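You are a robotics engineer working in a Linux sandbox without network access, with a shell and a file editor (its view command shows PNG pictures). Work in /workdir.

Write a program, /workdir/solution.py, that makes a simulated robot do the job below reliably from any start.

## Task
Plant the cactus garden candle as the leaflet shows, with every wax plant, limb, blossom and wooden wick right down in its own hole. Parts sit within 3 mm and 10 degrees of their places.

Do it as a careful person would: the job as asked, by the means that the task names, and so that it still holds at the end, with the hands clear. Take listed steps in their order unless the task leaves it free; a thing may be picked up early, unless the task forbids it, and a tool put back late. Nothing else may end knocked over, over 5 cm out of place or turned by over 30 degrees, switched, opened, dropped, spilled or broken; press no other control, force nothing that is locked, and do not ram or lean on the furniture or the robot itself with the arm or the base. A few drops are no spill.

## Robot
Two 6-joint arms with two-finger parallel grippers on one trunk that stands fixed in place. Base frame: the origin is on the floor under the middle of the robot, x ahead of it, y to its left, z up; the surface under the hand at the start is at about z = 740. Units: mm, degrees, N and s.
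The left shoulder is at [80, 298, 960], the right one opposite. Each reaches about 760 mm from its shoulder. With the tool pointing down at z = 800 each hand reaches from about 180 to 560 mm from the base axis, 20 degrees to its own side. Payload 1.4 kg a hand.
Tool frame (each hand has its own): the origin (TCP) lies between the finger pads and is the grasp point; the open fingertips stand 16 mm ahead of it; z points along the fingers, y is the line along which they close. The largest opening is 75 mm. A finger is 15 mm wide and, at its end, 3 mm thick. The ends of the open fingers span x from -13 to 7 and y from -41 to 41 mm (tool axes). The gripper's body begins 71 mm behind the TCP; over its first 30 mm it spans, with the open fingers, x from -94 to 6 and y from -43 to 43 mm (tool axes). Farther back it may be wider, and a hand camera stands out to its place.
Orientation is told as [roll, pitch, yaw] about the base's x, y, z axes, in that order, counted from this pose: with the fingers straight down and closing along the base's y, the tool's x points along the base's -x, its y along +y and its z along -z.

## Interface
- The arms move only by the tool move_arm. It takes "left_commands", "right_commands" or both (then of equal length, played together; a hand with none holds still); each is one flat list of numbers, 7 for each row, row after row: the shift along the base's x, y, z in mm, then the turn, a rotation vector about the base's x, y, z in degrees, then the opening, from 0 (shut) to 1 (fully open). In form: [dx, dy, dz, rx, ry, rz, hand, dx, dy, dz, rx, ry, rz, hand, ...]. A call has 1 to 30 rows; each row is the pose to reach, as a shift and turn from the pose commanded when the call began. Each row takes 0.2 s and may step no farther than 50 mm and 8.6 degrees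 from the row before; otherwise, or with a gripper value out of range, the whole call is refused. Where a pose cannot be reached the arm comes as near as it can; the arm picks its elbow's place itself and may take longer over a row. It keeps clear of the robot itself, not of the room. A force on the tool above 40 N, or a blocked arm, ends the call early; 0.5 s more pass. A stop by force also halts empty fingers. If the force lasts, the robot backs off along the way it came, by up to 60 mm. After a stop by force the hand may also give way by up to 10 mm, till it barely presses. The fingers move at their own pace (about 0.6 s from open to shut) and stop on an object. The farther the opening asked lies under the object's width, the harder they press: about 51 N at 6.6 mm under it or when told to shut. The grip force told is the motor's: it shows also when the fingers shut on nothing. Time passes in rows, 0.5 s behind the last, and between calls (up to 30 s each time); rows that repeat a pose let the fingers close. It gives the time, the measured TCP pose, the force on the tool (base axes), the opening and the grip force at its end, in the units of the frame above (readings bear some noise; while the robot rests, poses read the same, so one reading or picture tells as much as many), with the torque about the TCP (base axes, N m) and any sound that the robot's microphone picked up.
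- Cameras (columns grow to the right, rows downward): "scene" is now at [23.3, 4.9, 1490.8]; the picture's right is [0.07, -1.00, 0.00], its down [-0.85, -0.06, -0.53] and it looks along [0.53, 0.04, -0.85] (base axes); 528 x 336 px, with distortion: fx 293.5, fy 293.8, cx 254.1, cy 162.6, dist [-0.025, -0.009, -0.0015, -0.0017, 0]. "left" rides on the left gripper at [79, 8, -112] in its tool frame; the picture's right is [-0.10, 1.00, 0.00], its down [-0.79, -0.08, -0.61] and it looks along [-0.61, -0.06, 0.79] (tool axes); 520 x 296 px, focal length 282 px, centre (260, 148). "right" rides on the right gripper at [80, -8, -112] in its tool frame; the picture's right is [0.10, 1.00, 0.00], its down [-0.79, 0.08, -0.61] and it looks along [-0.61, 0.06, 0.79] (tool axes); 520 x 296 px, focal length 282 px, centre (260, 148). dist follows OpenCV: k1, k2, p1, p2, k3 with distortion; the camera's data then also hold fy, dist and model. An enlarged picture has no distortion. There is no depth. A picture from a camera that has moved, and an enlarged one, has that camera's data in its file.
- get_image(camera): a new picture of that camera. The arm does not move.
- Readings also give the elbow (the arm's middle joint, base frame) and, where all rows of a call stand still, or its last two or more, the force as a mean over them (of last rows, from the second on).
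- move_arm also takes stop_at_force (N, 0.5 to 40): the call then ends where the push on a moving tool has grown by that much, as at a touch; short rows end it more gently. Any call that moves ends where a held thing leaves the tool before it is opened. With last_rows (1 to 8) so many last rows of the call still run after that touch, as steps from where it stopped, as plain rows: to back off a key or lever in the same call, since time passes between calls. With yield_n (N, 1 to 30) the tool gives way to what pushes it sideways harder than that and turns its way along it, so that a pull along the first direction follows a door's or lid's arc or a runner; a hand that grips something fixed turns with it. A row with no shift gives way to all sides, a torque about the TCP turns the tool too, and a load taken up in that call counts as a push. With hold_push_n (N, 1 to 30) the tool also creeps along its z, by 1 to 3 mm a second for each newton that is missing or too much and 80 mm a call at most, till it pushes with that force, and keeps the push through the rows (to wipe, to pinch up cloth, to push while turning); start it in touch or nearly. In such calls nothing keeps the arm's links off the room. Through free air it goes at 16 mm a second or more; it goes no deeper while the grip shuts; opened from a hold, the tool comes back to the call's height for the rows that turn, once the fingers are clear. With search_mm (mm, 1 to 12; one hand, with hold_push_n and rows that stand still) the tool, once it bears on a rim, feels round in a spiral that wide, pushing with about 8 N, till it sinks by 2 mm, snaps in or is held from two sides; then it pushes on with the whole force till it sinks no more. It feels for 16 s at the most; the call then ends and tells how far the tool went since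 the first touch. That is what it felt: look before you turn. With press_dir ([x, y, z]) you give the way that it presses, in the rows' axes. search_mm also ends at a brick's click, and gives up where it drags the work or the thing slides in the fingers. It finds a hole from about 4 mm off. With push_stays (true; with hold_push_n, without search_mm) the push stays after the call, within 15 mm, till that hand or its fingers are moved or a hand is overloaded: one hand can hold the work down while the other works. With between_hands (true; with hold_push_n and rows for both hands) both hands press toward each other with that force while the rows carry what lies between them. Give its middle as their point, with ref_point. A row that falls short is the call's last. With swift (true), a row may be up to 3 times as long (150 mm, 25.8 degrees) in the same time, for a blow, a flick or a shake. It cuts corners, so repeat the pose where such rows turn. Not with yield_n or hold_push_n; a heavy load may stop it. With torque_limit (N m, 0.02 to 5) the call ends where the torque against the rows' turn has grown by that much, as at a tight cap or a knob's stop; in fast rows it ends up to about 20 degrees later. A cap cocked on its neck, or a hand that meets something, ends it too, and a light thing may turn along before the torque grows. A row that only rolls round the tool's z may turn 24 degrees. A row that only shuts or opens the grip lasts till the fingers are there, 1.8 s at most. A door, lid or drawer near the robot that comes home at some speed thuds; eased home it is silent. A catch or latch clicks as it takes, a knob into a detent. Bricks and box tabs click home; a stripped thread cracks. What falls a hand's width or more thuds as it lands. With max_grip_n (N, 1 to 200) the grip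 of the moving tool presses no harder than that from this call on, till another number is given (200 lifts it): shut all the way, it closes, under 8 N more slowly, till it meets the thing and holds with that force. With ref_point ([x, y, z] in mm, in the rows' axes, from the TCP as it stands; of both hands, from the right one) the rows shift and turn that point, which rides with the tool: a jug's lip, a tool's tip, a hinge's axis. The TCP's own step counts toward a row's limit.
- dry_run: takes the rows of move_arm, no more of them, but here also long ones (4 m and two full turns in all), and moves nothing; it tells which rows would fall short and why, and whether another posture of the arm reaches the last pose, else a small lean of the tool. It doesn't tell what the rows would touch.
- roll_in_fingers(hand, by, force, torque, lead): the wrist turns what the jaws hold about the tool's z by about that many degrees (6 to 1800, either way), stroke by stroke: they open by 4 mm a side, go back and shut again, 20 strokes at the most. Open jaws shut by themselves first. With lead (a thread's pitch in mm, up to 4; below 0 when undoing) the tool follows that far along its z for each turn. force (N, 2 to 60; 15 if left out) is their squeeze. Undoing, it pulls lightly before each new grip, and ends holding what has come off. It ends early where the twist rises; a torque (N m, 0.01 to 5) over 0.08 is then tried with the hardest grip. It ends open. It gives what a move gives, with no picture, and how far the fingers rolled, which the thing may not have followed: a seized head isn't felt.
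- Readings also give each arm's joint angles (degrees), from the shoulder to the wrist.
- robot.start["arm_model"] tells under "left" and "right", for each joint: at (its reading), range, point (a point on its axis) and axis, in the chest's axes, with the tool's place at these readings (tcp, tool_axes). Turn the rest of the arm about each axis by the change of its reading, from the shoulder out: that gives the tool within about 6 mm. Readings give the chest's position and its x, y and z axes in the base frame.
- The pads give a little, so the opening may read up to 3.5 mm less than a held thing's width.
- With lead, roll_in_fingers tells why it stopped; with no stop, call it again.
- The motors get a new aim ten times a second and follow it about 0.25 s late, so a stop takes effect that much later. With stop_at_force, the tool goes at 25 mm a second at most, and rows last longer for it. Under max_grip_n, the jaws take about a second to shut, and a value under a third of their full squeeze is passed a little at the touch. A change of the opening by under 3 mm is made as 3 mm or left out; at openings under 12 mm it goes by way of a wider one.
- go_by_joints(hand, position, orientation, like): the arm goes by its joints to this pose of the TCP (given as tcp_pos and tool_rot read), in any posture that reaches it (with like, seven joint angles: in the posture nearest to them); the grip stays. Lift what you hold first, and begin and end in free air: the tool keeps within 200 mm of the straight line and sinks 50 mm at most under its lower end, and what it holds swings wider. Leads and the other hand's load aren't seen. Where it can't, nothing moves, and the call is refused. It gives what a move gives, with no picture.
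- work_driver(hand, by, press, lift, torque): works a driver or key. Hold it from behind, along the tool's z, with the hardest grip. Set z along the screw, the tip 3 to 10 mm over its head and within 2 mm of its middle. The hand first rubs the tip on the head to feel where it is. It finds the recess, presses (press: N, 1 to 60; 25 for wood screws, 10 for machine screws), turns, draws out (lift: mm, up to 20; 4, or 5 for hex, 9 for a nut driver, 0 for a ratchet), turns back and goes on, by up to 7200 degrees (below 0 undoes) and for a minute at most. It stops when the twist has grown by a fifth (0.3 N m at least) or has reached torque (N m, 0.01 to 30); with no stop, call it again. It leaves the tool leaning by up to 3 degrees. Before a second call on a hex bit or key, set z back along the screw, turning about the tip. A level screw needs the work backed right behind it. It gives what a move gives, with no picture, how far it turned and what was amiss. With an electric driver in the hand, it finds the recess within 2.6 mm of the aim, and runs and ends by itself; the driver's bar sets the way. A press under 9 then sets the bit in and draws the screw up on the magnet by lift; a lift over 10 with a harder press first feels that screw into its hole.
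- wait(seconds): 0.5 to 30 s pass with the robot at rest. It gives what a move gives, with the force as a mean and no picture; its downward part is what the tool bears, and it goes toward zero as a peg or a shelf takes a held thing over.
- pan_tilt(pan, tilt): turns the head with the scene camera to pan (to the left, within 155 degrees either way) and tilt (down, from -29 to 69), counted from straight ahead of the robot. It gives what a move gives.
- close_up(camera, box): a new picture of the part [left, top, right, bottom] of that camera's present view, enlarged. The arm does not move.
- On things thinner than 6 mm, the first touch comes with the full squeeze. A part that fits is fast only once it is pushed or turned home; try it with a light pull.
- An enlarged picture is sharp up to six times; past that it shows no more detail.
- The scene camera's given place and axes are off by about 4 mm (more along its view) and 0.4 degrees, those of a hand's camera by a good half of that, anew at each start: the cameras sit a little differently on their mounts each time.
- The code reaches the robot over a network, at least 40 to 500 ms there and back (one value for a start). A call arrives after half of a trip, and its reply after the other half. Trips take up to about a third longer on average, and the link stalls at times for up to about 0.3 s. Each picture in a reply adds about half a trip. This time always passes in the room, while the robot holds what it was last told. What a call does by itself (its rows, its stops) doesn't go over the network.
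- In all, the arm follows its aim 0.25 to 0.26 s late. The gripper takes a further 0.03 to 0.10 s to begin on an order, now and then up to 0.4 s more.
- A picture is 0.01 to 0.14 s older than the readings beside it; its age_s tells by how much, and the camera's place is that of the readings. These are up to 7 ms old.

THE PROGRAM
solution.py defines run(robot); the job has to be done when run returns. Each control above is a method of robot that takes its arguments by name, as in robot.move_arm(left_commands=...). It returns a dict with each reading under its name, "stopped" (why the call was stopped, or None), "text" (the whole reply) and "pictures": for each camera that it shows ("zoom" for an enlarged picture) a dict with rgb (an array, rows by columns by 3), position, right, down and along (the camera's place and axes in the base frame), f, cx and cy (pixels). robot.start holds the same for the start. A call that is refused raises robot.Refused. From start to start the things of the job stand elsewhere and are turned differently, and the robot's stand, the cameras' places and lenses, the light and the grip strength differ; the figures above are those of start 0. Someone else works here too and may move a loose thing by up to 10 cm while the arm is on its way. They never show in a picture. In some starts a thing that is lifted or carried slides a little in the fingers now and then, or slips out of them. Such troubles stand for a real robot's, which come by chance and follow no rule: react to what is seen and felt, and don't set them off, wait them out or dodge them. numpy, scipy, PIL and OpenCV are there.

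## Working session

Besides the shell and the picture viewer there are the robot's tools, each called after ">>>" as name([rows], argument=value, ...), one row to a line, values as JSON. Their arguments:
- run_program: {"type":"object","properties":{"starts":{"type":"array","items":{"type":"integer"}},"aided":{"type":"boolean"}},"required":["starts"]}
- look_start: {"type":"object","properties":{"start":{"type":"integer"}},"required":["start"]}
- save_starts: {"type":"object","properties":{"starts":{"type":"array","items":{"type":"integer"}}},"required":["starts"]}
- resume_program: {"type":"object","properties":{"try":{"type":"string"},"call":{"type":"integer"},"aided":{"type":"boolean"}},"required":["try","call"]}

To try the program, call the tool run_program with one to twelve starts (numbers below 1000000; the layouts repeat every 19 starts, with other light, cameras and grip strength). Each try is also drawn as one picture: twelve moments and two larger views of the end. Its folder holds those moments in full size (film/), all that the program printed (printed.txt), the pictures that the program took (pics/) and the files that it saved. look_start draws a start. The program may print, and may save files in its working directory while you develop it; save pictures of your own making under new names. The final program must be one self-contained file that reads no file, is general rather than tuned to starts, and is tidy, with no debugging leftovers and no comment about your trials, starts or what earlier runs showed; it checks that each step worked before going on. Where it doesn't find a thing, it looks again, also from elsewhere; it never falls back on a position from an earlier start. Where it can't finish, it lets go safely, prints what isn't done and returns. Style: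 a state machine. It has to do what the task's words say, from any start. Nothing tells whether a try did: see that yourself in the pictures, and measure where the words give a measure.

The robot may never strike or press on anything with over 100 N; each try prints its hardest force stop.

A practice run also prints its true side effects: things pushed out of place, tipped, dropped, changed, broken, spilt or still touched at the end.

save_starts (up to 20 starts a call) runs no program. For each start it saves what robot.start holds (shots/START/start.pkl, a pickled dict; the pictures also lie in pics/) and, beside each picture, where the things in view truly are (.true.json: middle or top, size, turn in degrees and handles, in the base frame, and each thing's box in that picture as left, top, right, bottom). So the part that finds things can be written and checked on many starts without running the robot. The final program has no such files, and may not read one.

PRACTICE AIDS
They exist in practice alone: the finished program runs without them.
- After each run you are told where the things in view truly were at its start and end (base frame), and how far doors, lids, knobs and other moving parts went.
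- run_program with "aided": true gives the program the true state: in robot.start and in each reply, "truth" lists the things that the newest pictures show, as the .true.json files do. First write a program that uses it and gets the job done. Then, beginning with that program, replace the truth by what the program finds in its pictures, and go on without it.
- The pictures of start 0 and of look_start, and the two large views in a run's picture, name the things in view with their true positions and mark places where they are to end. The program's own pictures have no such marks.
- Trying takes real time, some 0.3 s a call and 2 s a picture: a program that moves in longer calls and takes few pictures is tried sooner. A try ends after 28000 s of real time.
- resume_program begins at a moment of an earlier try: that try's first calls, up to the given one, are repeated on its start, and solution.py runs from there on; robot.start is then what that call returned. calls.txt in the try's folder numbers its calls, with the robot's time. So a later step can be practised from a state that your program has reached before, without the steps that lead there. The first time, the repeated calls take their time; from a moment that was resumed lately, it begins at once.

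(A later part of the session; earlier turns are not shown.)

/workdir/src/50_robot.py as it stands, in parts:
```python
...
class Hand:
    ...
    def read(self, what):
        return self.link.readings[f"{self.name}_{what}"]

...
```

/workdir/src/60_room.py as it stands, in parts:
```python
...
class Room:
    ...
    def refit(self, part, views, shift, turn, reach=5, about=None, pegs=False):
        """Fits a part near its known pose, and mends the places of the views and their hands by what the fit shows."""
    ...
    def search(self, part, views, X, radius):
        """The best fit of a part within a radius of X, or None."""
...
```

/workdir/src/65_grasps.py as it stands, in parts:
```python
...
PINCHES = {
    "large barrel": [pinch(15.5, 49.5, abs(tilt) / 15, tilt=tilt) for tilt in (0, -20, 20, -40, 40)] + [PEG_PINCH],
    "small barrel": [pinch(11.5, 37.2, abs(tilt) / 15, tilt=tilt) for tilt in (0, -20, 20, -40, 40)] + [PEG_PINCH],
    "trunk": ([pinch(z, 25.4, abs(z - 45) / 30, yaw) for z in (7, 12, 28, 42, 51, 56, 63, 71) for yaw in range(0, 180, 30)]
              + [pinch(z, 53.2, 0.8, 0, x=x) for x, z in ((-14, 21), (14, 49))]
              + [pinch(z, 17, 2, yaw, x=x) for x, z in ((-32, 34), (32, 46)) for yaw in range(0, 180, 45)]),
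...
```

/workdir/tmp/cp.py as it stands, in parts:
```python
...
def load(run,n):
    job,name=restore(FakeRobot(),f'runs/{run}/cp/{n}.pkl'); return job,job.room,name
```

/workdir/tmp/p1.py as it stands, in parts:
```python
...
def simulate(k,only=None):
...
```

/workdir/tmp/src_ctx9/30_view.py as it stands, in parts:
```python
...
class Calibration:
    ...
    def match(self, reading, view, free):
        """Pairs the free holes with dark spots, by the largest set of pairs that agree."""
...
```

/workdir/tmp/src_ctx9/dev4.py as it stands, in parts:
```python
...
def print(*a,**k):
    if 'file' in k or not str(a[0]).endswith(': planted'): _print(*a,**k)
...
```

```bash
cd /workdir; cat > tmp/t.py <<'E'
import sys,re
run,a,b=sys.argv[1],int(sys.argv[2]),int(sys.argv[3]); on=False
for l in open(f'runs/{run}/trace.txt'):
    m=re.match(r'\w+ @(\d+)',l)
    if m: on=a<=int(m[1])<=b
    if on:
        l=re.sub(r' (gap  )?F \[.*','',l.rstrip()); l=re.sub(r'np.float64|array','',l); l=re.sub(r'\s+',' ',l); l=re.sub(r' cpu\d+','',l)
        l=l.replace('agree ','a').replace('clash ','c').replace('spill ','s').replace('[ ','[').replace(' ]',']').replace('part at ','')
        print(('\n' if m else ' |')+l[:190],end='')
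E
python3 tmp/t.py 035_start38 340 400; echo; python3 tmp/t.py 035_start38 1130 1600
```

```text
insert @343 t533 | r creep [1.5 -0.2 2.2] | r creep [0.5 0.9 2.7] | r creep [-0.2 1.7 2.6] | press 1.5 0 [1.2 0.4 8.] | press 0.8 2.5 [0.9 -0.1 8.5] | press 0.8 4 [0.5 -0.2 7.9] | press 1.0 5.5 [-0.1 -1.5 6.4] | press 1.5 0 [2.4 2.7 4.7] | press 1.5 2 [2.3 3. 2.9] | press 2.5 3 [0.5 1.5 -0.9] | press 0.5 0 [0.8 1.4 -0.4] | refit#10 green trunk False a0.28 c0.09 s0.04 moved [-20. -29.6 9.4] [-28.3 15.7 -9.2] l(0.3)[0.1 -0.1] r(0.4)[0.3 -0.2] s(1.0)[-0.4 -1.9] | refit#11 green trunk False a0.30 c0.10 s0.05 moved [-20.1 -29.2 9.1] [-27.5 16.5 -6.3] l(0.3)[-0. -0.1] r(0.4)[0.1 -0.1] s(1.0)[-0.3 -1.7]
release @362 t587 | refit#12 green trunk False a0.11 c0.29 s0.04 moved [0.7 -1.4 -1.4] [4.4 -1.5 17.5] l(0.3)[0.5 -0.2] r(0.4)[-0. -0.2] s(1.0)[6.8 0.] | refit#13 green trunk False a0.11 c0.21 s0.06 moved [0.2 -0.9 0.1] [2.4 -21.4 -5.7] l(0.4)[0.5 -0.1] r(0.4)[0.6 -0.3] s(1.0)[9.5 2.6] | TROUBLE it is not seen to sit in its hole
recover @378 t608
take_stock @379 t615 | identify green [30. 5. 824.] [('green trunk', ([14.9, -19.3, 794.4]), ([0.87, 0.5 , 0.08]), (0.77))]
choose @398 t643
pick @398 t643 green trunk right cost 8.3 lean 50 w 53 at [15. -19. 794.] tilt 86 | r creep [0.4 -0.6 -0.1] | refit#14 green trunk True a0.55 c0.00 s0.00 moved [1.3 1.3 0.4] [-0.2 0.6 -0.2] l(0.9)[-1.1 -0.5] r(0.4)[0.2 0.1] s(1.0)[0.9 0.8] | r creep [-1. 0.3 -1.1] | r creep [-0.5 -1.1 -0.1] | closed right 52.5 18.1

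choose @1135 t1989
pick @1135 t1989 lime small pad left cost 2.7 lean 33 w 24 at [-55. 200. 763.] tilt 0 | l creep [-0.8 0.9 1.1] | refit#93 lime small pad True a0.61 c0.00 s0.00 moved [0.1 0.2 -0.3] [0.2 1.8 2.7] l(0.4)[-0. -0.1] s(1.0)[-0.2 0.2] | l creep [0.1 -0.2 0.8] | closed left 21.8 19.8
check_hold @1145 t2013 | refit#94 lime small pad True a0.38 c0.00 s0.00 moved [2. -0.4 -0.6] [0.1 -1.9 -1.1] l(1.0)[-0.1 0.]
plan_on @1147 t2013
line_up @1147 t2013 cost 0.1 lean 33 to [30. -82. 836.] | l creep [-0.6 -1. 3.4] | refit#95 lime large pad True a0.89 c0.00 s0.00 moved [0.1 -0.1 -0.3] [-0. 0.3 1.4] l(2.0)[-0.9 2.9] r(0.6)[1. -0.4] s(1.0)[0.4 0.4] | refit#96 lime large pad True a0.83 c0.00 s0.00 moved [0.1 -0. -0.2] [0. 0. 0.6] l(0.4)[-0. -0.1] r(0.4)[0.1 0.] s(0.4)[0. 0.] r(2.0)[0.5 1.2] | refit#97 lime small pad True a0.25 c0.01 s0.01 moved [-2. 1. -0.2] [3.7 -4.1 -3.3] l(0.3)[-0.4 -0.1] r(0.3)[0.4 0.7] s(0.3)[0.1 -0.] r(0.4)[0.3 -1.3]
insert @1161 t2035 | l creep [-0.1 -0.4 -0.6] | press 1.5 0 [-0.6 1.5 5.3] | press 1.5 0 [2.5 -0.4 5.] | press 1.5 2 [4. 1.1 0.5] | press 0.5 0 [2.1 -0.2 -0.] | refit#98 lime small pad True a0.06 c0.00 s0.03 moved [-2.3 5.2 1.] [4.9 7.3 -3.1] l(1.0)[0.4 -0.] r(0.3)[0. 0.] s(1.0)[-1. -0.4]
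release @1171 t2056 | refit#99 lime small pad True a0.47 c0.00 s0.01 moved [0.3 0.9 2.8] [8.3 6.3 1.4] l(1.0)[3.1 2.3] r(0.3)[0.1 0.1] s(1.0)[-2.6 -1.6] | refit#100 lime small pad True a0.60 c0.00 s0.01 moved [-0.3 1.5 4.7] [7.3 9.4 -3.9] l(0.4)[0.2 -0.2] r(0.5)[1.9 -0.1] s(1.0)[-1.9 0.] | TROUBLE it is not seen to sit in its hole
recover @1187 t2078
take_stock @1188 t2085 | identify lime [30. -82. 849.] [('lime small pad', ([25.9, -81.9, 841.3]), ([0.31, 0.62, 0.72]), (0.23))]
choose @1207 t2111
pick @1207 t2111 lime small pad right cost 19.8 lean 74 w 24 at [26. -82. 841.] tilt 44 | r creep [-0.3 -1.2 -0.1] | refit#101 lime small pad True a0.54 c0.05 s0.00 moved [1.5 0.7 -0.5] [4.4 -3.1 -2.8] r(2.0)[-1.5 0.7] | r creep [0.6 0.6 0.1] | closed right 19.9 16.4
check_hold @1218 t2151 | refit#102 lime small pad True a0.17 c0.00 s0.00 moved [-3.3 1.8 2.9] [2.8 9.7 -1.4] r(1.1)[-0.1 0.3]
plan_on @1220 t2151
hand_over @1220 t2151 cost 18.1 w 10 | l creep [-1.1 -0.2 0.6] | refit#103 lime small pad True a0.19 c0.00 s0.00 moved [-3.9 4.3 -3.7] [-9.3 -13.6 -5.8] l(2.0)[-1.9 -0.4] r(0.4)[-0.1 -0.] | TROUBLE it is not seen before the fingers
recover @1232 t2182
check_hold @1233 t2184 | refit#104 lime small pad True a0.21 c0.06 s0.02 moved [-0.6 2.7 2.1] [-3.7 -0.5 -9.] l(0.4)[-0.1 0.] r(0.4)[0. 0.1]
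plan_on @1237 t2184
hand_over @1237 t2184 cost 19.3 w 10 | l creep [-1.1 0.7 -0.3] | refit#105 lime small pad True a0.15 c0.02 s0.03 moved [3.7 2.1 -0.] [-3.5 -3.5 -8.] l(2.0)[-2.2 0.5] r(2.0)[-1.8 1.6] s(1.0)[-0.4 -0.7] | l creep [1. -1.9 -0.7] | l creep [-0.1 1.7 1.8] | l creep [0.3 -1.3 -0.2] | closed left 9.2 26.4
check_hold @1256 t2227 | refit#106 lime small pad True a0.45 c0.00 s0.00 moved [-3.3 -9.7 -2.9] [0.4 0.4 26.6] l(1.1)[-0.2 -0.6] r(1.0)[-0.3 -0.3] s(1.0)[0.8 -0.1]
plan_on @1262 t2227
hand_over @1262 t2227 cost 10.0 w 24 | r creep [-0. -0.6 1.6] | refit#107 lime small pad True a0.43 c0.00 s0.00 moved [2.4 -0.6 -1.] [-4.4 -0.4 -2.3] l(0.4)[0.2 0.1] r(2.0)[-0.3 0.3] s(1.0)[1. -0.3] | r creep [1.4 0.1 0.5] | closed right 20.4 17.8
check_hold @1280 t2266 | refit#108 lime small pad True a0.21 c0.03 s0.01 moved [-6.7 -2.7 0.3] [-5.3 -7.5 17.9] l(0.4)[-0.1 -0.3] r(1.0)[-0. 0.2] s(1.0)[-1.8 -1.]
plan_on @1286 t2266
line_up @1286 t2266 cost 0.2 lean 49 to [30. -82. 836.] | r creep [1.4 0.3 3.7] | refit#109 lime large pad True a0.87 c0.00 s0.00 moved [-0.1 -0.1 -0.1] [-0.9 0.2 -2.1] l(0.5)[-0.7 -0.2] r(2.0)[-0. 0.9] | refit#110 lime large pad True a0.88 c0.00 s0.00 moved [-0. -0.1 -0.] [-0.3 0.1 -0.5] l(0.3)[-0.2 -0.] r(0.5)[-0.1 0.] l(0.4)[-0.2 -0.] | refit#111 lime small pad True a0.27 c0.00 s0.00 moved [2.7 -0.5 -1.6] [-9.7 6.4 -2.2] l(0.3)[0.1 0.1] r(0.3)[0.3 -0.4] l(0.3)[0.1 0.1]
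plan_on @1299 t2297
line_up @1299 t2297 cost 0.2 lean 56 to [31. -81. 835.] | r creep [0.3 -0.1 1.7] | refit#112 lime large pad True a0.92 c0.00 s0.00 moved [0.1 -0.1 -0.] [0.4 0.6 0.3] l(0.3)[-0.2 -0.1] r(2.0)[-1.6 1.2] | refit#113 lime large pad True a0.78 c0.00 s0.00 moved [0.2 -0.1 0.] [-0.2 -0.3 -0.1] l(0.3)[-0. -0.] r(0.5)[-0.1 0.1] l(2.0)[-1.5 1.] | refit#114 lime small pad True a0.31 c0.00 s0.01 moved [-1.9 1.8 1.2] [1. 2.2 0.7] l(0.3)[0. 0.5] r(0.3)[0.2 0.2] l(0.4)[-0.2 -0.9]
insert @1309 t2308 | r creep [0.7 1.3 2.2] | r creep [-0.8 0.6 -1.7] | r creep [-0. 0.5 1.4] | press 1.5 0 [-0.2 1.3 8.4] | press 0.8 2.5 [-1.9 1. 6.6] | press 0.8 4 [-0.6 2.4 6.2] | press 1.0 5.5 [0.4 2.3 6.] | press 1.5 0 [1. 3.6 5.2] | press 1.5 2 [1.2 4.6 4.7] | press 2.5 3 [1.3 6.4 3.7] | press 0.5 0 [2. 6. 4.6] | TROUBLE it has not gone into its hole
recover @1322 t2364
check_hold @1323 t2366 | refit#115 lime small pad True a0.15 c0.00 s0.00 moved [-0.9 0.6 0.7] [0.3 1.5 -1.5] l(0.3)[0. -0.] r(1.0)[0.2 0.3]
plan_on @1326 t2366
line_up @1326 t2366 cost 0.2 lean 59 to [31. -81. 835.] | r creep [0.9 0.7 2.8] | refit#116 lime large pad True a0.67 c0.00 s0.00 moved [0.2 -0.1 0.3] [-0. 0. -1.1] l(0.3)[-0. 0.3] r(2.0)[-1.8 1.1] | refit#117 lime large pad True a0.62 c0.00 s0.00 moved [0.2 -0.1 0.3] [-0.3 -0.3 -0.2] l(0.3)[0. 0.1] r(0.5)[-0.1 -0.1] l(0.3)[-0. 0.1] | refit#118 lime small pad True a0.36 c0.00 s0.00 moved [1.1 -1.5 -0.5] [-6.2 2.9 3.1] l(0.3)[0. -0.1] r(0.4)[0. -0.] l(0.3)[0. 0.1]
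insert @1333 t2373 | r creep [0.5 -0.1 0.5] | press 1.5 0 [-1. 1.5 6.6] | press 0.8 2.5 [-0.7 1.9 5.6] | press 1.5 0 [1.1 2.8 5.1] | press 1.5 2 [0.8 4.9 4.1] | press 2.5 3 [0.5 6.6 2.3] | press 0.5 0 [0.8 6.5 3.7] | refit#119 lime small pad True a0.09 c0.00 s0.00 moved [0. 0.5 1.1] [0.4 -1.9 -0.1] l(0.3)[0. 0.] r(1.0)[0.3 0.3] | TROUBLE it has not gone into its hole
recover @1345 t2413
check_hold @1347 t2418 | refit#120 lime small pad True a0.22 c0.00 s0.10 moved [0. 1. -2.4] [0.7 2. -6.8] l(0.3)[0. -0.2] r(1.0)[0. 1.7]
plan_on @1350 t2418
line_up @1350 t2418 cost 0.2 lean 63 to [32. -81. 836.] | r creep [2.8 -0.5 3.8] | refit#121 lime large pad True a0.44 c0.14 s0.00 moved [1.3 0.1 0.4] [-1.8 6.2 8.1] l(0.3)[1. 0.1] r(2.0)[-1.9 9.2] | refit#122 lime small pad True a0.19 c0.01 s0.03 moved [0.6 1.5 -1.2] [8. -16.6 -7.3] l(0.3)[-0.1 -0.1] r(0.6)[-0.3 0.5] l(0.4)[0.1 0.1]
plan_on @1362 t2438
set_down @1362 t2438 | r creep [1.2 1.1 1.8]
take_stock @1368 t2453 | identify lime [-151. -101. 765.] [('lime small pad', ([-154.9, -93.2, 753.1]), ([0.86, -0.51, 0.05]), (0.98))] | identify lime [3. -97. 795.] [('lime large pad', ([33.3, -89.9, 789.2]), ([-0.97, -0.26, 0.04]), (0.85))]
choose @1407 t2512
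pick @1407 t2512 lime large pad left cost 13.5 lean 36 w 48 at [33. -90. 789.] tilt 88 | l creep [-0.9 1.4 -0.8] | refit#123 lime large pad True a0.63 c0.00 s0.00 moved [1.6 0.4 0.4] [2.8 -0.1 -0.2] l(2.0)[0.2 1.2] | l creep [-0.6 0.1 0.3] | closed left 46.6 18.4
check_hold @1418 t2544 | refit#124 lime large pad True a0.42 c0.10 s0.00 moved [-2.5 -1.5 18.5] [4.9 -23.1 -0.2] l(1.2)[-0.5 0.9]
plan_on @1420 t2544
hand_over @1420 t2544 cost 5.5 w 14 | r creep [-0.6 -0.9 0.5] | refit#125 lime large pad False a0.18 c0.09 s0.06 moved [2.4 4.7 -6.9] [16.3 -1.3 5.3] l(0.4)[0.7 -0.1] r(2.0)[-4.9 1.5] s(1.0)[1.5 0.9] | TROUBLE it is not seen before the fingers
recover @1432 t2570
check_hold @1433 t2572 | refit#126 lime large pad True a0.34 c0.10 s0.02 moved [-7.5 -2.6 -11.2] [8.7 13.3 -9.1] l(0.4)[0.2 0.2] r(2.0)[4.4 2.6] s(1.0)[1.4 0.6]
plan_on @1437 t2572
hand_over @1437 t2572 cost 7.0 w 14 | r creep [-0.1 -0.5 1.2] | refit#127 lime large pad True a0.50 c0.08 s0.00 moved [-2.4 -3.4 -5.5] [3.4 5.4 -4.7] l(0.4)[0.3 -0.2] r(2.0)[-0.4 -1.9] | TROUBLE it is not seen before the fingers
recover @1448 t2591
check_hold @1449 t2593 | refit#128 lime large pad True a0.53 c0.10 s0.05 moved [-0.2 3.1 -5.] [5.4 5. 4.3] l(0.4)[0.2 -0.2] r(1.1)[-0.6 -1.1]
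plan_on @1452 t2593
hand_over @1452 t2593 cost 13.9 w 14 | r creep [1.4 0.8 1.] | refit#129 lime large pad True a0.38 c0.05 s0.06 moved [8.2 7.3 -4.9] [9.6 -0.7 13.] l(0.4)[-0. -0.1] r(2.0)[-1. 0.2] | TROUBLE it is not seen before the fingers
recover @1466 t2627
check_hold @1467 t2629 | refit#130 lime large pad True a0.39 c0.05 s0.07 moved [0.6 -0.4 -0.3] [0.2 -0.7 0.1] l(0.4)[0. 0.] r(1.0)[0.3 1.5]
plan_on @1471 t2629
hand_over @1471 t2629 cost 14.2 w 14 | r creep [-3.5 3.9 -3.] | refit#131 lime large pad True a0.28 c0.00 s0.00 moved [-13.3 -0.6 1.1] [-1.1 2.6 -17.] l(0.4)[-0. 0.1] r(2.0)[-2.1 -2.] | TROUBLE it is not seen before the fingers
recover @1485 t2657
check_hold @1486 t2659 | refit#132 lime large pad True a0.36 c0.00 s0.01 moved [0.2 -0.7 -0.7] [0. 1.6 -0.3] l(0.4)[-0. 0.1] r(1.0)[0.3 0.9]
plan_on @1489 t2659
set_down @1489 t2659 | l creep [2. -1.4 2.1]
take_stock @1495 t2677 | identify lime [-153. 2. 758.] [('lime large pad', ([-130. , -1.3, 755.3]), ([-0.98, 0.2 , 0.03]), (1.0))]
choose @1513 t2701
pick @1513 t2701 lime large pad left cost 12.0 lean 0 w 48 at [-130. -1. 755.] tilt 88 | l creep [0.9 -0.4 0.8] | refit#133 lime large pad True a0.75 c0.00 s0.00 moved [0.4 0.1 -0.3] [0.5 -0.5 0.1] l(2.0)[0.7 -1.] r(0.5)[-0.1 0.] s(1.0)[-0.3 0.3] | l creep [0.2 -0.3 0.4] | closed left 46.6 17.2
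check_hold @1524 t2734 | refit#134 lime large pad True a0.46 c0.00 s0.00 moved [1.2 -0.3 0.2] [-0.7 -0.4 0.4] l(1.0)[-0.5 -0.2] r(0.4)[-0. 0.1] s(1.0)[-0.4 0.3]
plan_on @1528 t2734
hand_over @1528 t2734 cost 8.8 w 14 | r creep [-1.3 -0.5 -0.7] | refit#135 lime large pad True a0.43 c0.00 s0.00 moved [0.4 -0.1 -0.5] [-0.5 1.1 -0.9] l(0.4)[-0. -0.1] r(2.0)[-0.5 0.5] s(1.0)[-1.5 -0.3] | r creep [0.2 0.9 0.5] | closed right 13.9 20.4
check_hold @1543 t2766 | refit#136 lime large pad True a0.60 c0.00 s0.00 moved [-0. -0.6 1.7] [2.8 -1.9 0.8] l(0.4)[-0.1 -0.] r(1.0)[-0.1 0.2] s(1.0)[-1. 0.1]
plan_on @1549 t2766
line_up @1549 t2766 cost 3.6 lean 61 to [30. -94. 783.] | anchor right 6.9 | r creep [1.4 -0.8 4.1] | refit#137 lime large pad True a0.66 c0.00 s0.03 moved [0.3 -1.6 1.1] [-0.4 0.1 2.4] l(0.4)[-0.2 0.2] r(0.4)[0.2 -0.1] l(0.4)[-0.1 0.1] s(1.0)[-0.1 -0.2]
insert @1570 t2807 | r creep [1.2 0.7 -1.4] | r creep [-1.7 0.2 -1.7] | r creep [-1.8 -0.7 -4.9] | press 1.5 0 [0.3 -0.1 8.2] | press 0.8 2.5 [0.2 -0.8 8.2] | press 0.8 4 [0.4 -2.2 7.1] | press 1.0 5.5 [1.3 -0.1 7.4] | press 1.5 0 [0.3 1. 5.9] | press 1.5 2 [3.2 1.4 6.] | press 2.5 3 [2.4 1. 5.3] | press 0.5 0 [0.8 0.5 6.5] | TROUBLE it has not gone into its hole
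recover @1583 t2865
check_hold @1585 t2870 | refit#138 lime large pad True a0.51 c0.00 s0.02 moved [0.9 -1.6 2.] [-3.3 -0.7 -0.7] l(0.3)[0.1 -0.] r(1.0)[1.6 -1.3] s(1.0)[-0.1 -0.8]
plan_on @1589 t2870
line_up @1589 t2870 cost 1.2 lean 64 to [30. -94. 783.] | r creep [1.9 1. 8.3] | refit#139 lime large pad True a0.70 c0.00 s0.02 moved [-0.6 1.9 0.9] [-0.2 0.4 0.3] l(0.3)[-0.3 0.3] r(0.4)[-0.2 -0.1] s(1.0)[0.2 -0.1] l(2.0)[-0.9 1.] l(2.0)[-0.9 1.1] l(0.4)[0.4 -0.1]
```

```bash
cd /workdir; cat > tmp/sp.py <<'E'
import sys,re,glob
f=lambda s:re.sub(r'\s+',',',s.strip())
for run in sorted(sum([glob.glob('runs/'+a+'*') for a in sys.argv[2:]],[])):
    part=None; w=None; cur=None
    for l in open(run+'/trace.txt'):
        if m:=re.match(r'pick @\d+ t\d+ cpu\d+ (.*?) (left|right) cost \S+ lean \S+ w (\d+)',l): part,w=m[1],m[3]
        if m:=re.match(r'hand_over.* w (\d+)',l): w=m[1]+'h'
        if m:=re.match(r'line_up @(\d+).*lean (\d+) to \[(.*)\]',l):
            if cur: print(cur)
            cur=f'{run[-2:]}@{m[1]} w{w} L{m[2]} y{m[3].split()[1]}' if re.search(sys.argv[1],part) and float(m[3].split()[2])>780 else None
        elif cur:
            if m:=re.search(r'refit(#\d+) '+part+r' (True|False) agree (\S+).*moved \[(.*?)\] \[(.*?)\]',l): cur+=' %s%s a%s[%s]'%(m[1],'X'*(m[2]=='False'),m[3][1:],f(re.sub(r'\.\d*','',m[5])))
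            elif m:=re.search(r'press (\S+) (\S+) part at \[(.*?)\]',l): cur+=' (%s)'%f(m[3]) if m[1]!='0.5' else ''
            elif 'TROUBLE' in l: cur+=' !!'+l.strip()[8:30]
            elif re.match('take_stock|recover|plan_on',l): print(cur); cur=None
E
python3 tmp/sp.py 'small pad' 035
```

```text
38@1147 w24 L33 y-82. #97 a.25[3,-4,-3] (-0.6,1.5,5.3) (2.5,-0.4,5.) (4.,1.1,0.5) #98 a.06[4,7,-3] #99 a.47[8,6,1] #100 a.60[7,9,-3] !!it is not seen to sit 
38@1286 w24h L49 y-82. #111 a.27[-9,6,-2]
38@1299 w24h L56 y-81. #114 a.31[1,2,0] (-0.2,1.3,8.4) (-1.9,1.,6.6) (-0.6,2.4,6.2) (0.4,2.3,6.) (1.,3.6,5.2) (1.2,4.6,4.7) (1.3,6.4,3.7) !!it has not gone into i
38@1326 w24h L59 y-81. #118 a.36[-6,2,3] (-1.,1.5,6.6) (-0.7,1.9,5.6) (1.1,2.8,5.1) (0.8,4.9,4.1) (0.5,6.6,2.3) #119 a.09[0,-1,-0] !!it has not gone into i
38@1350 w24h L63 y-81. #122 a.19[8,-16,-7]
38@1644 w24 L55 y-106. #146 a.27[0,-1,-0] (-1.1,0.9,1.5) (1.8,-0.3,1.) #147 a.13[-1,-0,0] #148 a.36[-1,-0,0]
38@1921 w10h L60 y-83. #181 a.25[11,-11,-4]
38@1979 w10h L54 y-82. #188 a.41[-1,0,7] !!the left arm does not 
38@2107 w24 L47 y-83. #202 a.49[1,0,-1] (0.2,-1.3,6.2) (-0.2,0.4,6.9) (-0.6,-1.5,6.9) (-0.7,-1.7,6.6) (2.6,-2.9,6.2) (4.2,-1.9,6.3) (4.1,-4.5,6.1) !!it has not gone into i
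38@2135 w24 L46 y-81. #206 a.35[4,-8,-7]
38@2149 w24 L40 y-82. #209 a.33[-0,-3,-7]
38@2165 w24 L37 y-81. #212 a.30[-2,10,8]
38@2177 w24 L46 y-82. #215 a.31[0,2,4] (-2.5,1.7,1.2) (0.9,0.3,0.3) #216 a.08[-0,-0,0] #217 a.61[-0,0,3]
40@894 w10 L42 y-82. #75 a.43[0,1,-0] (0.8,0.2,9.2) (-2.6,0.8,0.9) (-0.7,0.9,0.7) #76 a.10[-1,-0,-0] #77 a.38[0,-0,-1]
40@946 w24 L45 y-106. #82 a.19[0,0,-0] (1.8,-0.8,7.2) (0.4,-0.6,6.8) (-0.5,-1.6,6.8) (-0.7,-2.6,7.3) (1.9,-4.9,4.7) (2.1,-6.3,3.6) (1.1,-8.9,2.5) #83X a.01[0,2,0] #84X a.04[-2,2,0] !!it has not gone into i
40@1272 w24 L52 y-107. #124 a.30[3,12,0]
40@1286 w24 L64 y-107. #127 a.29[-0,6,0] (1.4,-0.4,10.3) (0.1,-2.5,9.9) (-2.2,-0.1,5.6) (0.8,-0.3,5.2) (1.4,-1.4,2.3) (1.,-1.,2.1) #128 a.15[-2,0,0] #129 a.39[-1,1,0]
42@1158 w10 L30 y-82. #87 a.27[-0,-1,-1] (-0.9,-0.4,5.6) (0.6,0.7,0.4) #88X a.00[-0,0,-0] #89X a.00[-0,0,-0] #90 a.39[0,0,1]
42@1214 w24 L33 y-106. #95 a.30[1,-0,0] (-2.,-0.2,3.7) (0.5,-0.,1.3) #96 a.05[0,0,-0] #97 a.46[-0,0,1]
45@1223 w10 L43 y-82. #99 a.36[2,0,0] (-0.7,2.5,2.1) (0.8,1.8,-1.) #100X a.02[-0,-0,0] #101X a.02[0,-0,0] #102 a.42[-0,2,2]
45@1272 w24 L57 y-107. #107 a.22[0,0,-1] (-0.4,-1.1,8.6) (-0.1,-1.4,9.2) (-1.3,-1.1,3.4) (1.3,-2.7,0.5) #108 a.18[-2,-9,-1] #109X a.00[-12,-0,-0] #110X a.00[-12,-5,-0] !!it is not seen to sit 
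45@1351 w10 L59 y-107. #115 a.49[-1,1,2] (-0.8,-0.8,1.) (0.4,-0.8,0.5) #116 a.21[0,-0,0] #117 a.41[-1,0,1]
46@1216 w24 L55 y-82. #103 a.42[0,5,-2] (-1.8,1.5,0.6) (-0.4,-0.9,0.3) #104 a.20[4,0,-0] #105 a.52[0,1,1]
46@1263 w24 L44 y-106. #110 a.43[0,-1,0] (-0.4,-1.,5.3) (1.6,-0.3,2.3) (1.8,-0.,0.6) #111 a.12[0,-1,-0] #112 a.58[-0,0,-2]
47@955 w24 L39 y-82. #81 a.33[-0,4,-4] (-1.6,2.4,7.) (-2.1,1.3,3.6) (1.1,-0.9,2.4) (1.3,-1.9,2.3) (1.1,-3.7,1.8) #82 a.12[2,-0,-0] #83 a.55[-0,0,3]
47@1008 w24 L37 y-106. #88 a.40[3,2,3] (-2.1,-1.1,5.1) (1.1,0.2,3.4) (2.2,3.4,3.1) (3.4,3.2,3.2) #89 a.06[0,1,0] #90 a.48[-1,0,0]
49@1309 w24 L58 y-106. #107 a.50[1,1,12]
49@1321 w24 L59 y-106. #110 a.48[-0,-1,2] (0.5,-0.5,8.8) (0.7,-0.1,9.2) (-1.,0.9,5.6) (2.2,1.1,4.4) (3.1,4.5,4.5) (4.,4.7,4.4) !!it has not gone into i
49@1348 w24 L57 y-107. #114 a.35[-4,10,6]
49@1357 w24 L67 y-107. #117 a.44[-0,0,1] (0.9,-0.3,10.2) (-0.5,-0.9,8.6) (-1.7,-1.3,3.) (-0.7,-0.9,1.5) #118 a.16[0,0,-0] #119 a.67[-1,-3,-0]
49@1629 w24 L62 y-80. !!the left arm does not 
49@1636 w24 L61 y-80. #155 a.15[2,12,3]
49@1648 w24 L74 y-80. #158 a.23[14,4,-2]
49@1659 w24 L83 y-81. #161 a.52[2,-11,-0]
49@1671 w24 L71 y-81. #164 a.49[0,-0,-0] (-0.1,0.,7.7) (-1.7,1.,2.1) (-0.8,1.,1.3) #165 a.17[-0,0,-0] #166 a.47[0,1,-0]
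52@1125 w24 L58 y-82. #94 a.46[-0,8,-1]
52@1136 w24 L66 y-81. #97 a.47[0,-0,0] (0.1,0.2,6.6) (-0.8,-1.1,7.5) (-0.6,-2.,6.8) (-0.3,-2.3,6.9) (2.7,-3.3,6.) (0.7,-4.4,4.9) (1.8,-5.,5.) !!it has not gone into i
52@1159 w24 L66 y-81. #101 a.46[1,1,3] (-2.5,1.1,0.8) (-0.5,-0.1,0.6) #102 a.24[0,-0,0] #103 a.55[1,0,1]
52@1204 w24 L49 y-106. #108 a.45[0,0,5] (-2.4,-0.1,1.6) (-0.4,0.6,0.2) #109 a.07[0,-0,-0] #110 a.64[0,-0,-6]
54@1086 w24 L45 y-82. #94 a.37[-1,8,-6]
54@1100 w24 L52 y-81. #97 a.37[2,-6,5]
54@1113 w24 L44 y-80. #100 a.34[0,-0,2] (-1.1,0.5,2.1) (-0.,-0.2,-0.2) #101 a.10[-0,-0,0] #102 a.48[2,-1,0]
54@1206 w24 L58 y-105. #112 a.49[-0,2,7]
54@1222 w24 L62 y-107. #115 a.49[1,-0,-3] (-3.7,-2.2,1.8) (0.2,-0.5,1.4) #116 a.23[-0,-1,-1] #117 a.67[3,-0,-3]
55@1089 w10 L32 y-82. #84 a.27[0,-0,-2] (-1.5,-1.3,3.7) (0.4,-0.6,1.2) #85X a.00[-0,-0,0] #86X a.00[-0,0,-0] #87 a.41[0,-0,3]
55@1152 w24 L35 y-106. #92 a.28[5,2,-0] (-2.1,-2.1,3.9) (0.4,0.5,2.5) (1.6,-1.,1.8) (1.2,-0.2,1.6) #93 a.08[-2,-0,-0] #94 a.57[0,-0,2]
```

```bash
cd /workdir; export OMP_NUM_THREADS=1; python3 tmp/t.py 035_start54 1070 1135; python3 tmp/f.py 035_start54 - 94 97 100
```

```text
choose @1073 t1478
pick @1073 t1478 lime small pad left cost 2.8 lean 47 w 24 at [-55. 275. 763.] tilt 0 | l creep [-2.3 -0.4 -2.4] | refit#90 lime small pad True a0.77 c0.00 s0.00 moved [2. -0.4 -0.2] [-0.2 -2. -1.5] l(2.0)[-0.3 -0.8] | l creep [1.5 0.6 1.7] | l creep [0.4 0. 1.5] | l creep [-0.1 -0.2 -1.5] | closed left 22.0 16.4
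check_hold @1084 t1502 | refit#91 lime small pad True a0.42 c0.00 s0.00 moved [2.2 0. -0.4] [0.7 -0.4 -1.9] l(0.4)[-0. 0.]
plan_on @1086 t1502
line_up @1086 t1502 cost 0.2 lean 45 to [30. -82. 836.] | l creep [0.7 -0.7 2.5] | refit#92 lime large pad True a0.85 c0.00 s0.00 moved [0. 0.1 -0.2] [-0.6 0.2 2.9] l(2.0)[0.1 2.4] r(0.5)[0.8 -0.] | refit#93 lime large pad True a0.79 c0.00 s0.00 moved [0. 0. -0.1] [-0.1 0.4 1.5] l(0.5)[-0.2 -0.1] r(0.3)[0.2 0.1] r(2.0)[2.5 0.3] | refit#94 lime small pad True a0.37 c0.00 s0.00 moved [-4.5 0.6 2.5] [-1.2 8.2 -6.4] l(0.3)[0.1 -0.2] r(0.3)[-0.1 0.1] r(0.5)[0.3 0.6]
plan_on @1100 t1522
line_up @1100 t1522 cost 0.3 lean 52 to [30. -81. 836.] | l creep [1.1 -2.4 3.8] | refit#95 lime large pad True a0.75 c0.00 s0.00 moved [0.1 -0. -0.] [-0.1 1. 1.1] l(2.0)[-2.1 1.1] r(0.3)[0.2 0.] | refit#96 lime large pad True a0.81 c0.00 s0.00 moved [0. 0.1 0.] [-0.2 0.4 -1.3] l(0.5)[-0.1 -0.] r(0.3)[0.1 0.1] r(2.0)[0.5 0.2] | refit#97 lime small pad True a0.37 c0.00 s0.00 moved [2.6 0.8 -0.4] [2.1 -6.5 5.6] l(0.4)[-0.3 -0.6] r(0.3)[-0.7 0.5] r(0.3)[0.1 -0.6]
plan_on @1113 t1535
line_up @1113 t1535 cost 0.2 lean 44 to [31. -80. 835.] | l creep [0.8 -1.2 4.8] | refit#98 lime large pad True a0.89 c0.00 s0.00 moved [0.3 0.1 0.1] [-0.3 0.6 -0.5] l(2.0)[-0.6 1.4] r(0.3)[0.1 0.1] | refit#99 lime large pad True a0.82 c0.00 s0.01 moved [0.2 0. 0.] [0.1 -0.5 0.1] l(0.5)[0. 0.] r(0.3)[-0. 0.1] r(2.0)[3.2 1.8] | refit#100 lime small pad True a0.34 c0.00 s0.00 moved [-1.1 0.2 0.4] [0.9 -0.8 2.8] l(0.3)[-0.3 -0.1] r(0.3)[0.5 0.1] r(0.5)[-0.2 -0.8]
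insert @1123 t1543 | l creep [0.3 0. 0.1] | press 1.5 0 [-1.1 0.5 2.1] | press 1.5 0 [-0. -0.2 -0.2] | press 0.5 0 [1.1 0.5 0.2] | refit#101 lime small pad True a0.10 c0.00 s0.00 moved [0.1 0.5 -0.7] [-0. -0.1 0.1] l(1.0)[0.3 -0.2] r(0.3)[-0. 0.]
release @1131 t1554 | refit#102 lime small pad True a0.48 c0.00 s0.00 moved [0.1 -0.1 1.] [2. -1. 0.5] l(1.0)[-0.4 -0.4] r(0.3)[0. 0.1]
```

View /workdir/tmp/o.png

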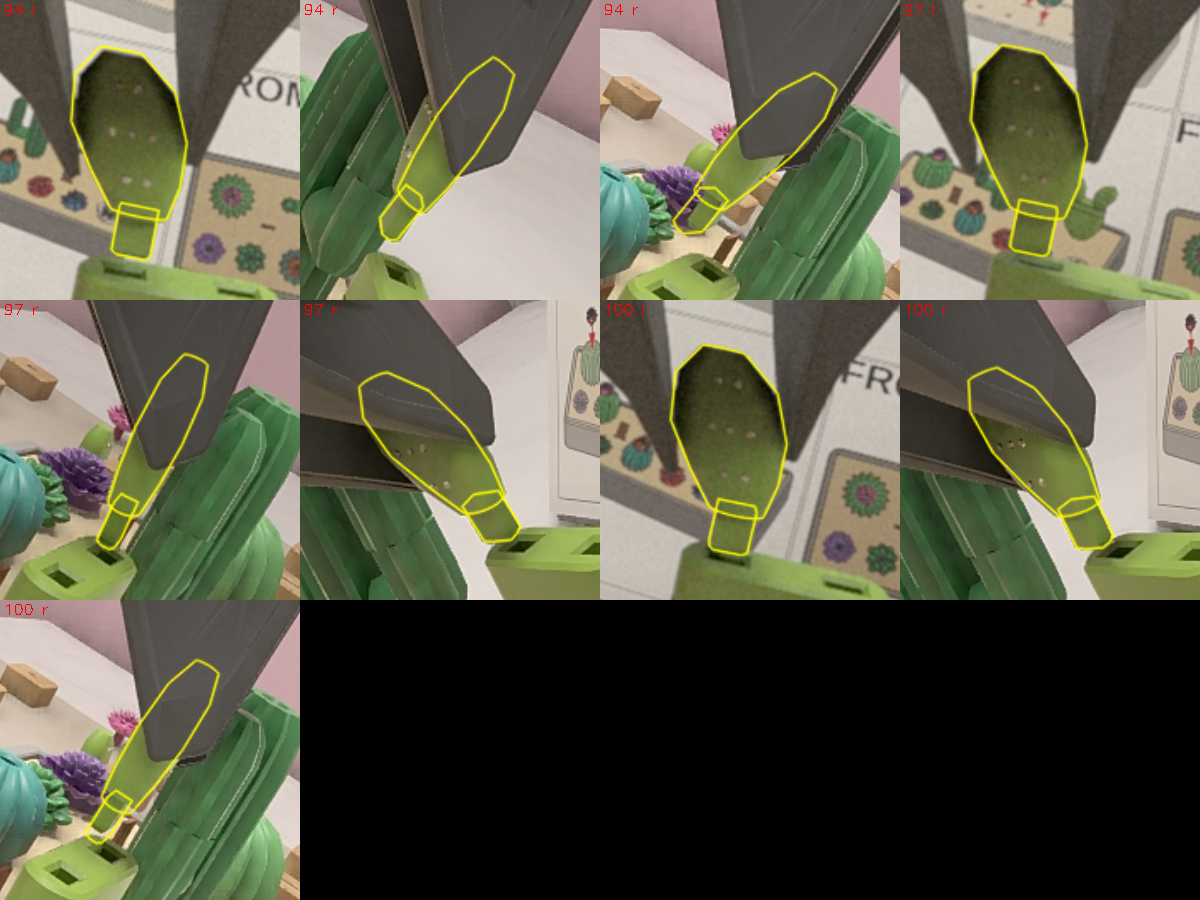

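```bash
cd /workdir; export OMP_NUM_THREADS=1; sed -n 1,75p src/30_view.py; grep -n "def tint" -A8 tmp/lib.py; python3 tmp/f.py 035_start54 94 97 100
```

```text
# ----------------------------------------------------------------- pictures
# Each colour runs from its chroma in plain light to that in light thrown back by wood and wax.
COLOURS = {"blue": (-0.35 + 0.32j, -0.17 + 0.1j), "purple": (0.38 + 0.62j, 0.6 + 0.45j),
           "pink": (0.72 + 0.4j, 0.95 + 0.3j), "red": (1.0 + 0.03j, 1.4 - 0.1j), "brown": (0.55 - 0.46j, 0.75 - 0.62j),
           "orange": (0.62 - 1.0j, 0.95 - 1.3j), "yellow": (0.16 - 1.1j, 0.4 - 1.7j),
           "lime": (-0.13 - 0.82j, 0.03 - 1.15j), "green": (-0.72 - 0.58j, -0.3 - 0.75j),
           "teal": (-0.72 - 0.05j, -0.45 - 0.25j), "plain": (0j, 0.33 - 0.47j)}
BOARD_CHROMA = 0.08 - 0.11j


def off_colour(chroma, colour):
    a, b = COLOURS[colour]
    along = (chroma - a) / (b - a)
    return abs(b - a) * np.abs(along - np.clip(along.real, 0, 1))


def alike(a, b):
    """Whether two colours may be taken for each other."""
    return a == b or {a, b} in ({"green", "lime"}, {"green", "teal"}, {"lime", "yellow"}, {"pink", "red"},
                                {"pink", "purple"}, {"orange", "brown"}, {"teal", "blue"})


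def colour_cast(views):
    """The cast of a camera, from how it shows the board."""
    X = np.array([(x, y, BOARD) for x in range(-200, -70, 10) for y in range(-390, 400, 10)])
    chroma = np.concatenate([view.chroma[tuple(view.project(X[view.shows(X, 2)]).astype(int).T[::-1])] + view.cast
                             for view in views]) - BOARD_CHROMA
    chroma = chroma[np.abs(chroma) < 0.16]
    return complex(np.median(chroma.real), np.median(chroma.imag)) if len(chroma) > 50 else 0j


def given_pose(picture):
    u, _, vt = np.linalg.svd(np.array([picture["right"], picture["down"], picture["along"]]).T)
    return frame(u @ vt, picture["position"])


class View:
    """A picture with the place of its camera."""

    def __init__(self, picture, pose, cast=0j):
        self.rgb, self.f, self.cast = np.asarray(picture["rgb"]), picture["f"], cast
        self.centre = np.array([picture["cx"], picture["cy"]], float)
        self.size = np.array(self.rgb.shape[1::-1])
        self.given, self.pose, self.slack = given_pose(picture), pose, 1.0
        self.hand, self.robot = None, []

    @cached_property
    def chroma(self):
        """Colour apart from brightness: red over green as the real part, blue over green as the imaginary one."""
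        logs = np.log(cv2.GaussianBlur(self.rgb.astype(np.float32), (0, 0), 0.8) + 4)
        return (logs[..., 0] - logs[..., 1] + 1j * (logs[..., 2] - logs[..., 1]) - self.cast).astype(np.complex64)

    @cached_property
    def nearest(self):
        """How far each pixel's chroma lies from the nearest colour of a part."""
        return np.min([off_colour(self.chroma, colour) for colour in COLOURS if colour != "plain"], axis=0)

    @cached_property
    def plain(self):
        return off_colour(self.chroma, "plain")

    @property
    def eye(self):
        return self.pose[:3, 3]

    def project(self, X, pose=None):
        Y = apply(inverse(self.pose if pose is None else pose), X)
        return self.centre + self.f * Y[..., :2] / np.maximum(Y[..., 2:], 1)

    def rays(self, uv):
        d = (np.asarray(uv, float) - self.centre) / self.f
        return unit(np.concatenate([d, np.ones_like(d[..., :1])], -1)) @ self.pose[:3, :3].T

33:def tint(v,sight,im):
34-    im=im.copy(); 
35-    for m,c in ((sight.inside,(255,0,255)),):
36-        e=m&~morph(m,cv2.MORPH_ERODE,1); im[e]=c
37-    u=~sight.inside&~sight.outside; im[u]=(im[u]*0.6+np.array([100,0,0])).astype(np.uint8)
38-    return im
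39-ROBOT_SOLIDS=[s for h in SIDE for s in LINKS+[b for b,_ in gripper(h,np.eye(4),0)]]
40-_load=loadlog
41-def loadlog(run):
```

View /workdir/tmp/o.png

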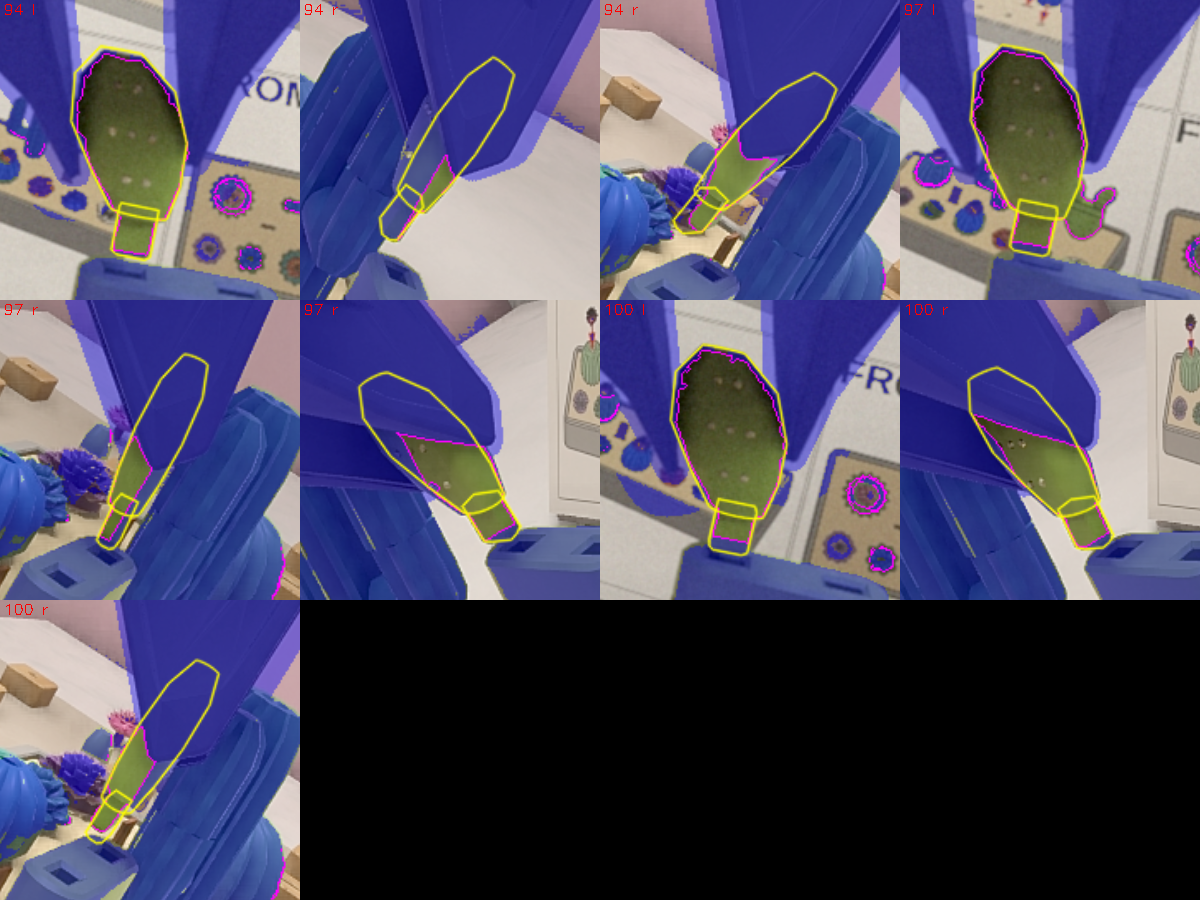

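```bash
cd /workdir; export OMP_NUM_THREADS=1; cat > tmp/p2.py <<'E'
exec(open('tmp/p1.py').read().split("if __name__")[0])
LIMIT=0
PINCHES['small pad']=[p if p[2]<20 else (*p[:3],14.) for p in PINCHES['small pad']]
for k in sys.argv[1:]: simulate(int(k),'small pad')
E
(timeout 570 python3 tmp/p2.py 0 1 2 3 4 5 6 7 8 > tmp/a.txt 2>&1 &  timeout 570 python3 tmp/p2.py 9 10 11 12 13 14 15 16 17 18 > tmp/b.txt 2>&1; wait); cat tmp/a.txt tmp/b.txt
```

```text
0 -554 small pad: 18.4 L1/w10>0 seat(-55,200) L33/w24>33 [7s]; small pad: 12.7 L37/w10 PASS w10>60 [1s]
1 -612 small pad: 31.0 L53/w10 PASS w10 PASS w24>83 [8s]; small pad: 14.4 R46/w24>47 [1s]
2 -498 small pad: 5.3 L46/w10>45 [0s]; small pad: 4.4 L45/w10>45 [0s]
3 -619 small pad: 22.2 L0/w10>0 seat(-55,275) L61/w24>61 [9s]; small pad: 16.4 R60/w24>61 [3s]
4 -521 small pad: 5.3 L8/w10>8 seat(-55,200) R30/w10>30 [1s]; small pad: 5.6 R45/w10>45 [0s]
5 -564 small pad: 18.4 L1/w10>0 seat(-55,200) L33/w24>33 [5s]; small pad: 13.9 L37/w10 PASS w10>67 [1s]
6 -620 small pad: 18.4 L1/w10>0 seat(-55,200) L47/w24>47 [5s]; small pad: 16.0 L60/w24>61 [2s]
7 -513 small pad: 5.7 L2/w10>0 seat(-55,200) L45/w10>45 [2s]; small pad: 10.8 L2/w10>0 seat(-55,200) L53/w10>53 [1s]
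8 -566 small pad: 18.5 L1/w10>0 seat(-55,275) L54/w24>54 [7s]; small pad: 14.4 R46/w24>47 [0s]
9 -512 small pad: 7.0 L1/w10>0 seat(-55,200) L53/w10>53 [2s]; small pad: 9.4 L1/w10>0 seat(-55,200) R45/w10>45 [1s]
10 -607 small pad: 22.0 L1/w10>0 seat(-55,275) L61/w24>61 [11s]; small pad: 14.4 R53/w24>54 [1s]
11 -611 small pad: 22.9 L1/w10>0 seat(-55,275) L61/w24>61 [9s]; small pad: 16.4 R60/w24>61 [2s]
12 -511 small pad: 6.8 L8/w10>8 seat(-55,275) R38/w10>38 [1s]; small pad: 1.4 R30/w10>30 [0s]
13 -562 small pad: 18.5 L0/w10>0 seat(-55,275) L45/w10 PASS w10>45 [6s]; small pad: 14.4 R47/w24>47 [0s]
14 -608 small pad: 22.0 L0/w10>0 seat(-55,275) L61/w24>61 [9s]; small pad: 14.4 R53/w24>54 [0s]
15 -563 small pad: 21.5 L0/w10>0 seat(-55,200) R54/w24>54 [9s]; small pad: 14.3 R40/w24>40 [1s]
16 -570 small pad: 18.5 L1/w10>0 seat(-55,275) L47/w24>47 [6s]; small pad: 16.5 L37/w10 PASS w10>75 [3s]
17 -509 small pad: 5.6 L15/w10>15 seat(-55,200) R30/w10>30 [1s]; small pad: 5.1 R45/w10>45 [0s]
18 -564 small pad: 15.7 L31/w10 PASS w10>45 [5s]; small pad: 13.0 L37/w10 PASS w10>52 [1s]
```

```bash
cd /workdir; python3 - <<'E'
import pickle,glob
t=pickle.load(open(glob.glob('runs/00[89]_start0/log.pkl')[0],'rb'))[-1]['truth']
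for e in t[:8]: print(e)
E
sed -n 75,100p src/30_view.py
```

```text
{'name': 'large barrel cactus', 'centre': [566.0, 277.0, 772.0], 'size': [48.0, 48.0, 47.0], 'yaw': -113.0, 'tilt': 0, 'foot_top_z': [749.0, 796.0]}
{'name': 'tall cactus trunk', 'centre': [442.0, 317.0, 762.0], 'size': [81.0, 26.0, 96.0], 'yaw': -179.0, 'tilt': 90, 'foot_top_z': [749.0, 775.0]}
{'name': 'large cactus pad', 'centre': [603.0, -120.0, 785.0], 'size': [48.0, 14.0, 62.0], 'yaw': 0.0, 'tilt': 0, 'foot_top_z': [754.0, 816.0]}
{'name': 'cactus arm', 'centre': [373.0, -10.0, 769.0], 'size': [17.0, 17.0, 40.0], 'yaw': -68.0, 'tilt': 0, 'foot_top_z': [749.0, 789.0]}
{'name': 'cactus arm', 'centre': [571.0, -229.0, 769.0], 'size': [17.0, 17.0, 40.0], 'yaw': 14.0, 'tilt': 0, 'foot_top_z': [749.0, 789.0]}
{'name': 'small cactus pad', 'centre': [508.0, 275.0, 774.0], 'size': [25.0, 10.0, 41.0], 'yaw': -90.0, 'tilt': 0, 'foot_top_z': [754.0, 795.0]}
{'name': 'small cactus pad', 'centre': [508.0, 350.0, 774.0], 'size': [25.0, 10.0, 41.0], 'yaw': -90.0, 'tilt': 0, 'foot_top_z': [754.0, 795.0]}
{'name': 'pink blossom', 'centre': [471.0, 361.0, 760.0], 'size': [22.0, 22.0, 22.0], 'yaw': 155.0, 'tilt': 0, 'foot_top_z': [749.0, 771.0]}

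    def ground(self, uv, z):
        d = self.rays(uv)
        return self.eye + d * (z - self.eye[2]) / d[..., 2:]

    def scale(self, X):
        """Pixels to the millimetre at these places."""
        return self.f / np.maximum((X - self.eye) @ self.pose[:3, 2], 1)

    def mend(self, miss, slack):
        """Takes in that things appear some millimetres from where they were expected in the picture."""
        way = -self.pose[:3, :2] @ miss
        self.pose, self.slack = shifted(self.pose, way), max(slack, 0.3)
        if self.hand and self.hand.wide and apart(self.hand.wide.given, self.given)[0] < 1:
            self.hand.mend(way, self.slack)
        self.robot = [(solid, shifted(pose, way)) for solid, pose in self.robot]

    def shows(self, X, border=0):
        uv = self.project(X)
        return ((uv > border) & (uv < self.size - border)).all(-1) & (self.scale(X) < self.f / 30)


def dark_spots(rgb, size):
    """Column, row and area of the dark spots up to that size on even ground."""
    grey = cv2.GaussianBlur(rgb[..., :2].mean(2).astype(np.float32), (0, 0), 0.6)
    ground = cv2.morphologyEx(grey, cv2.MORPH_CLOSE, np.ones((size, size)))
```

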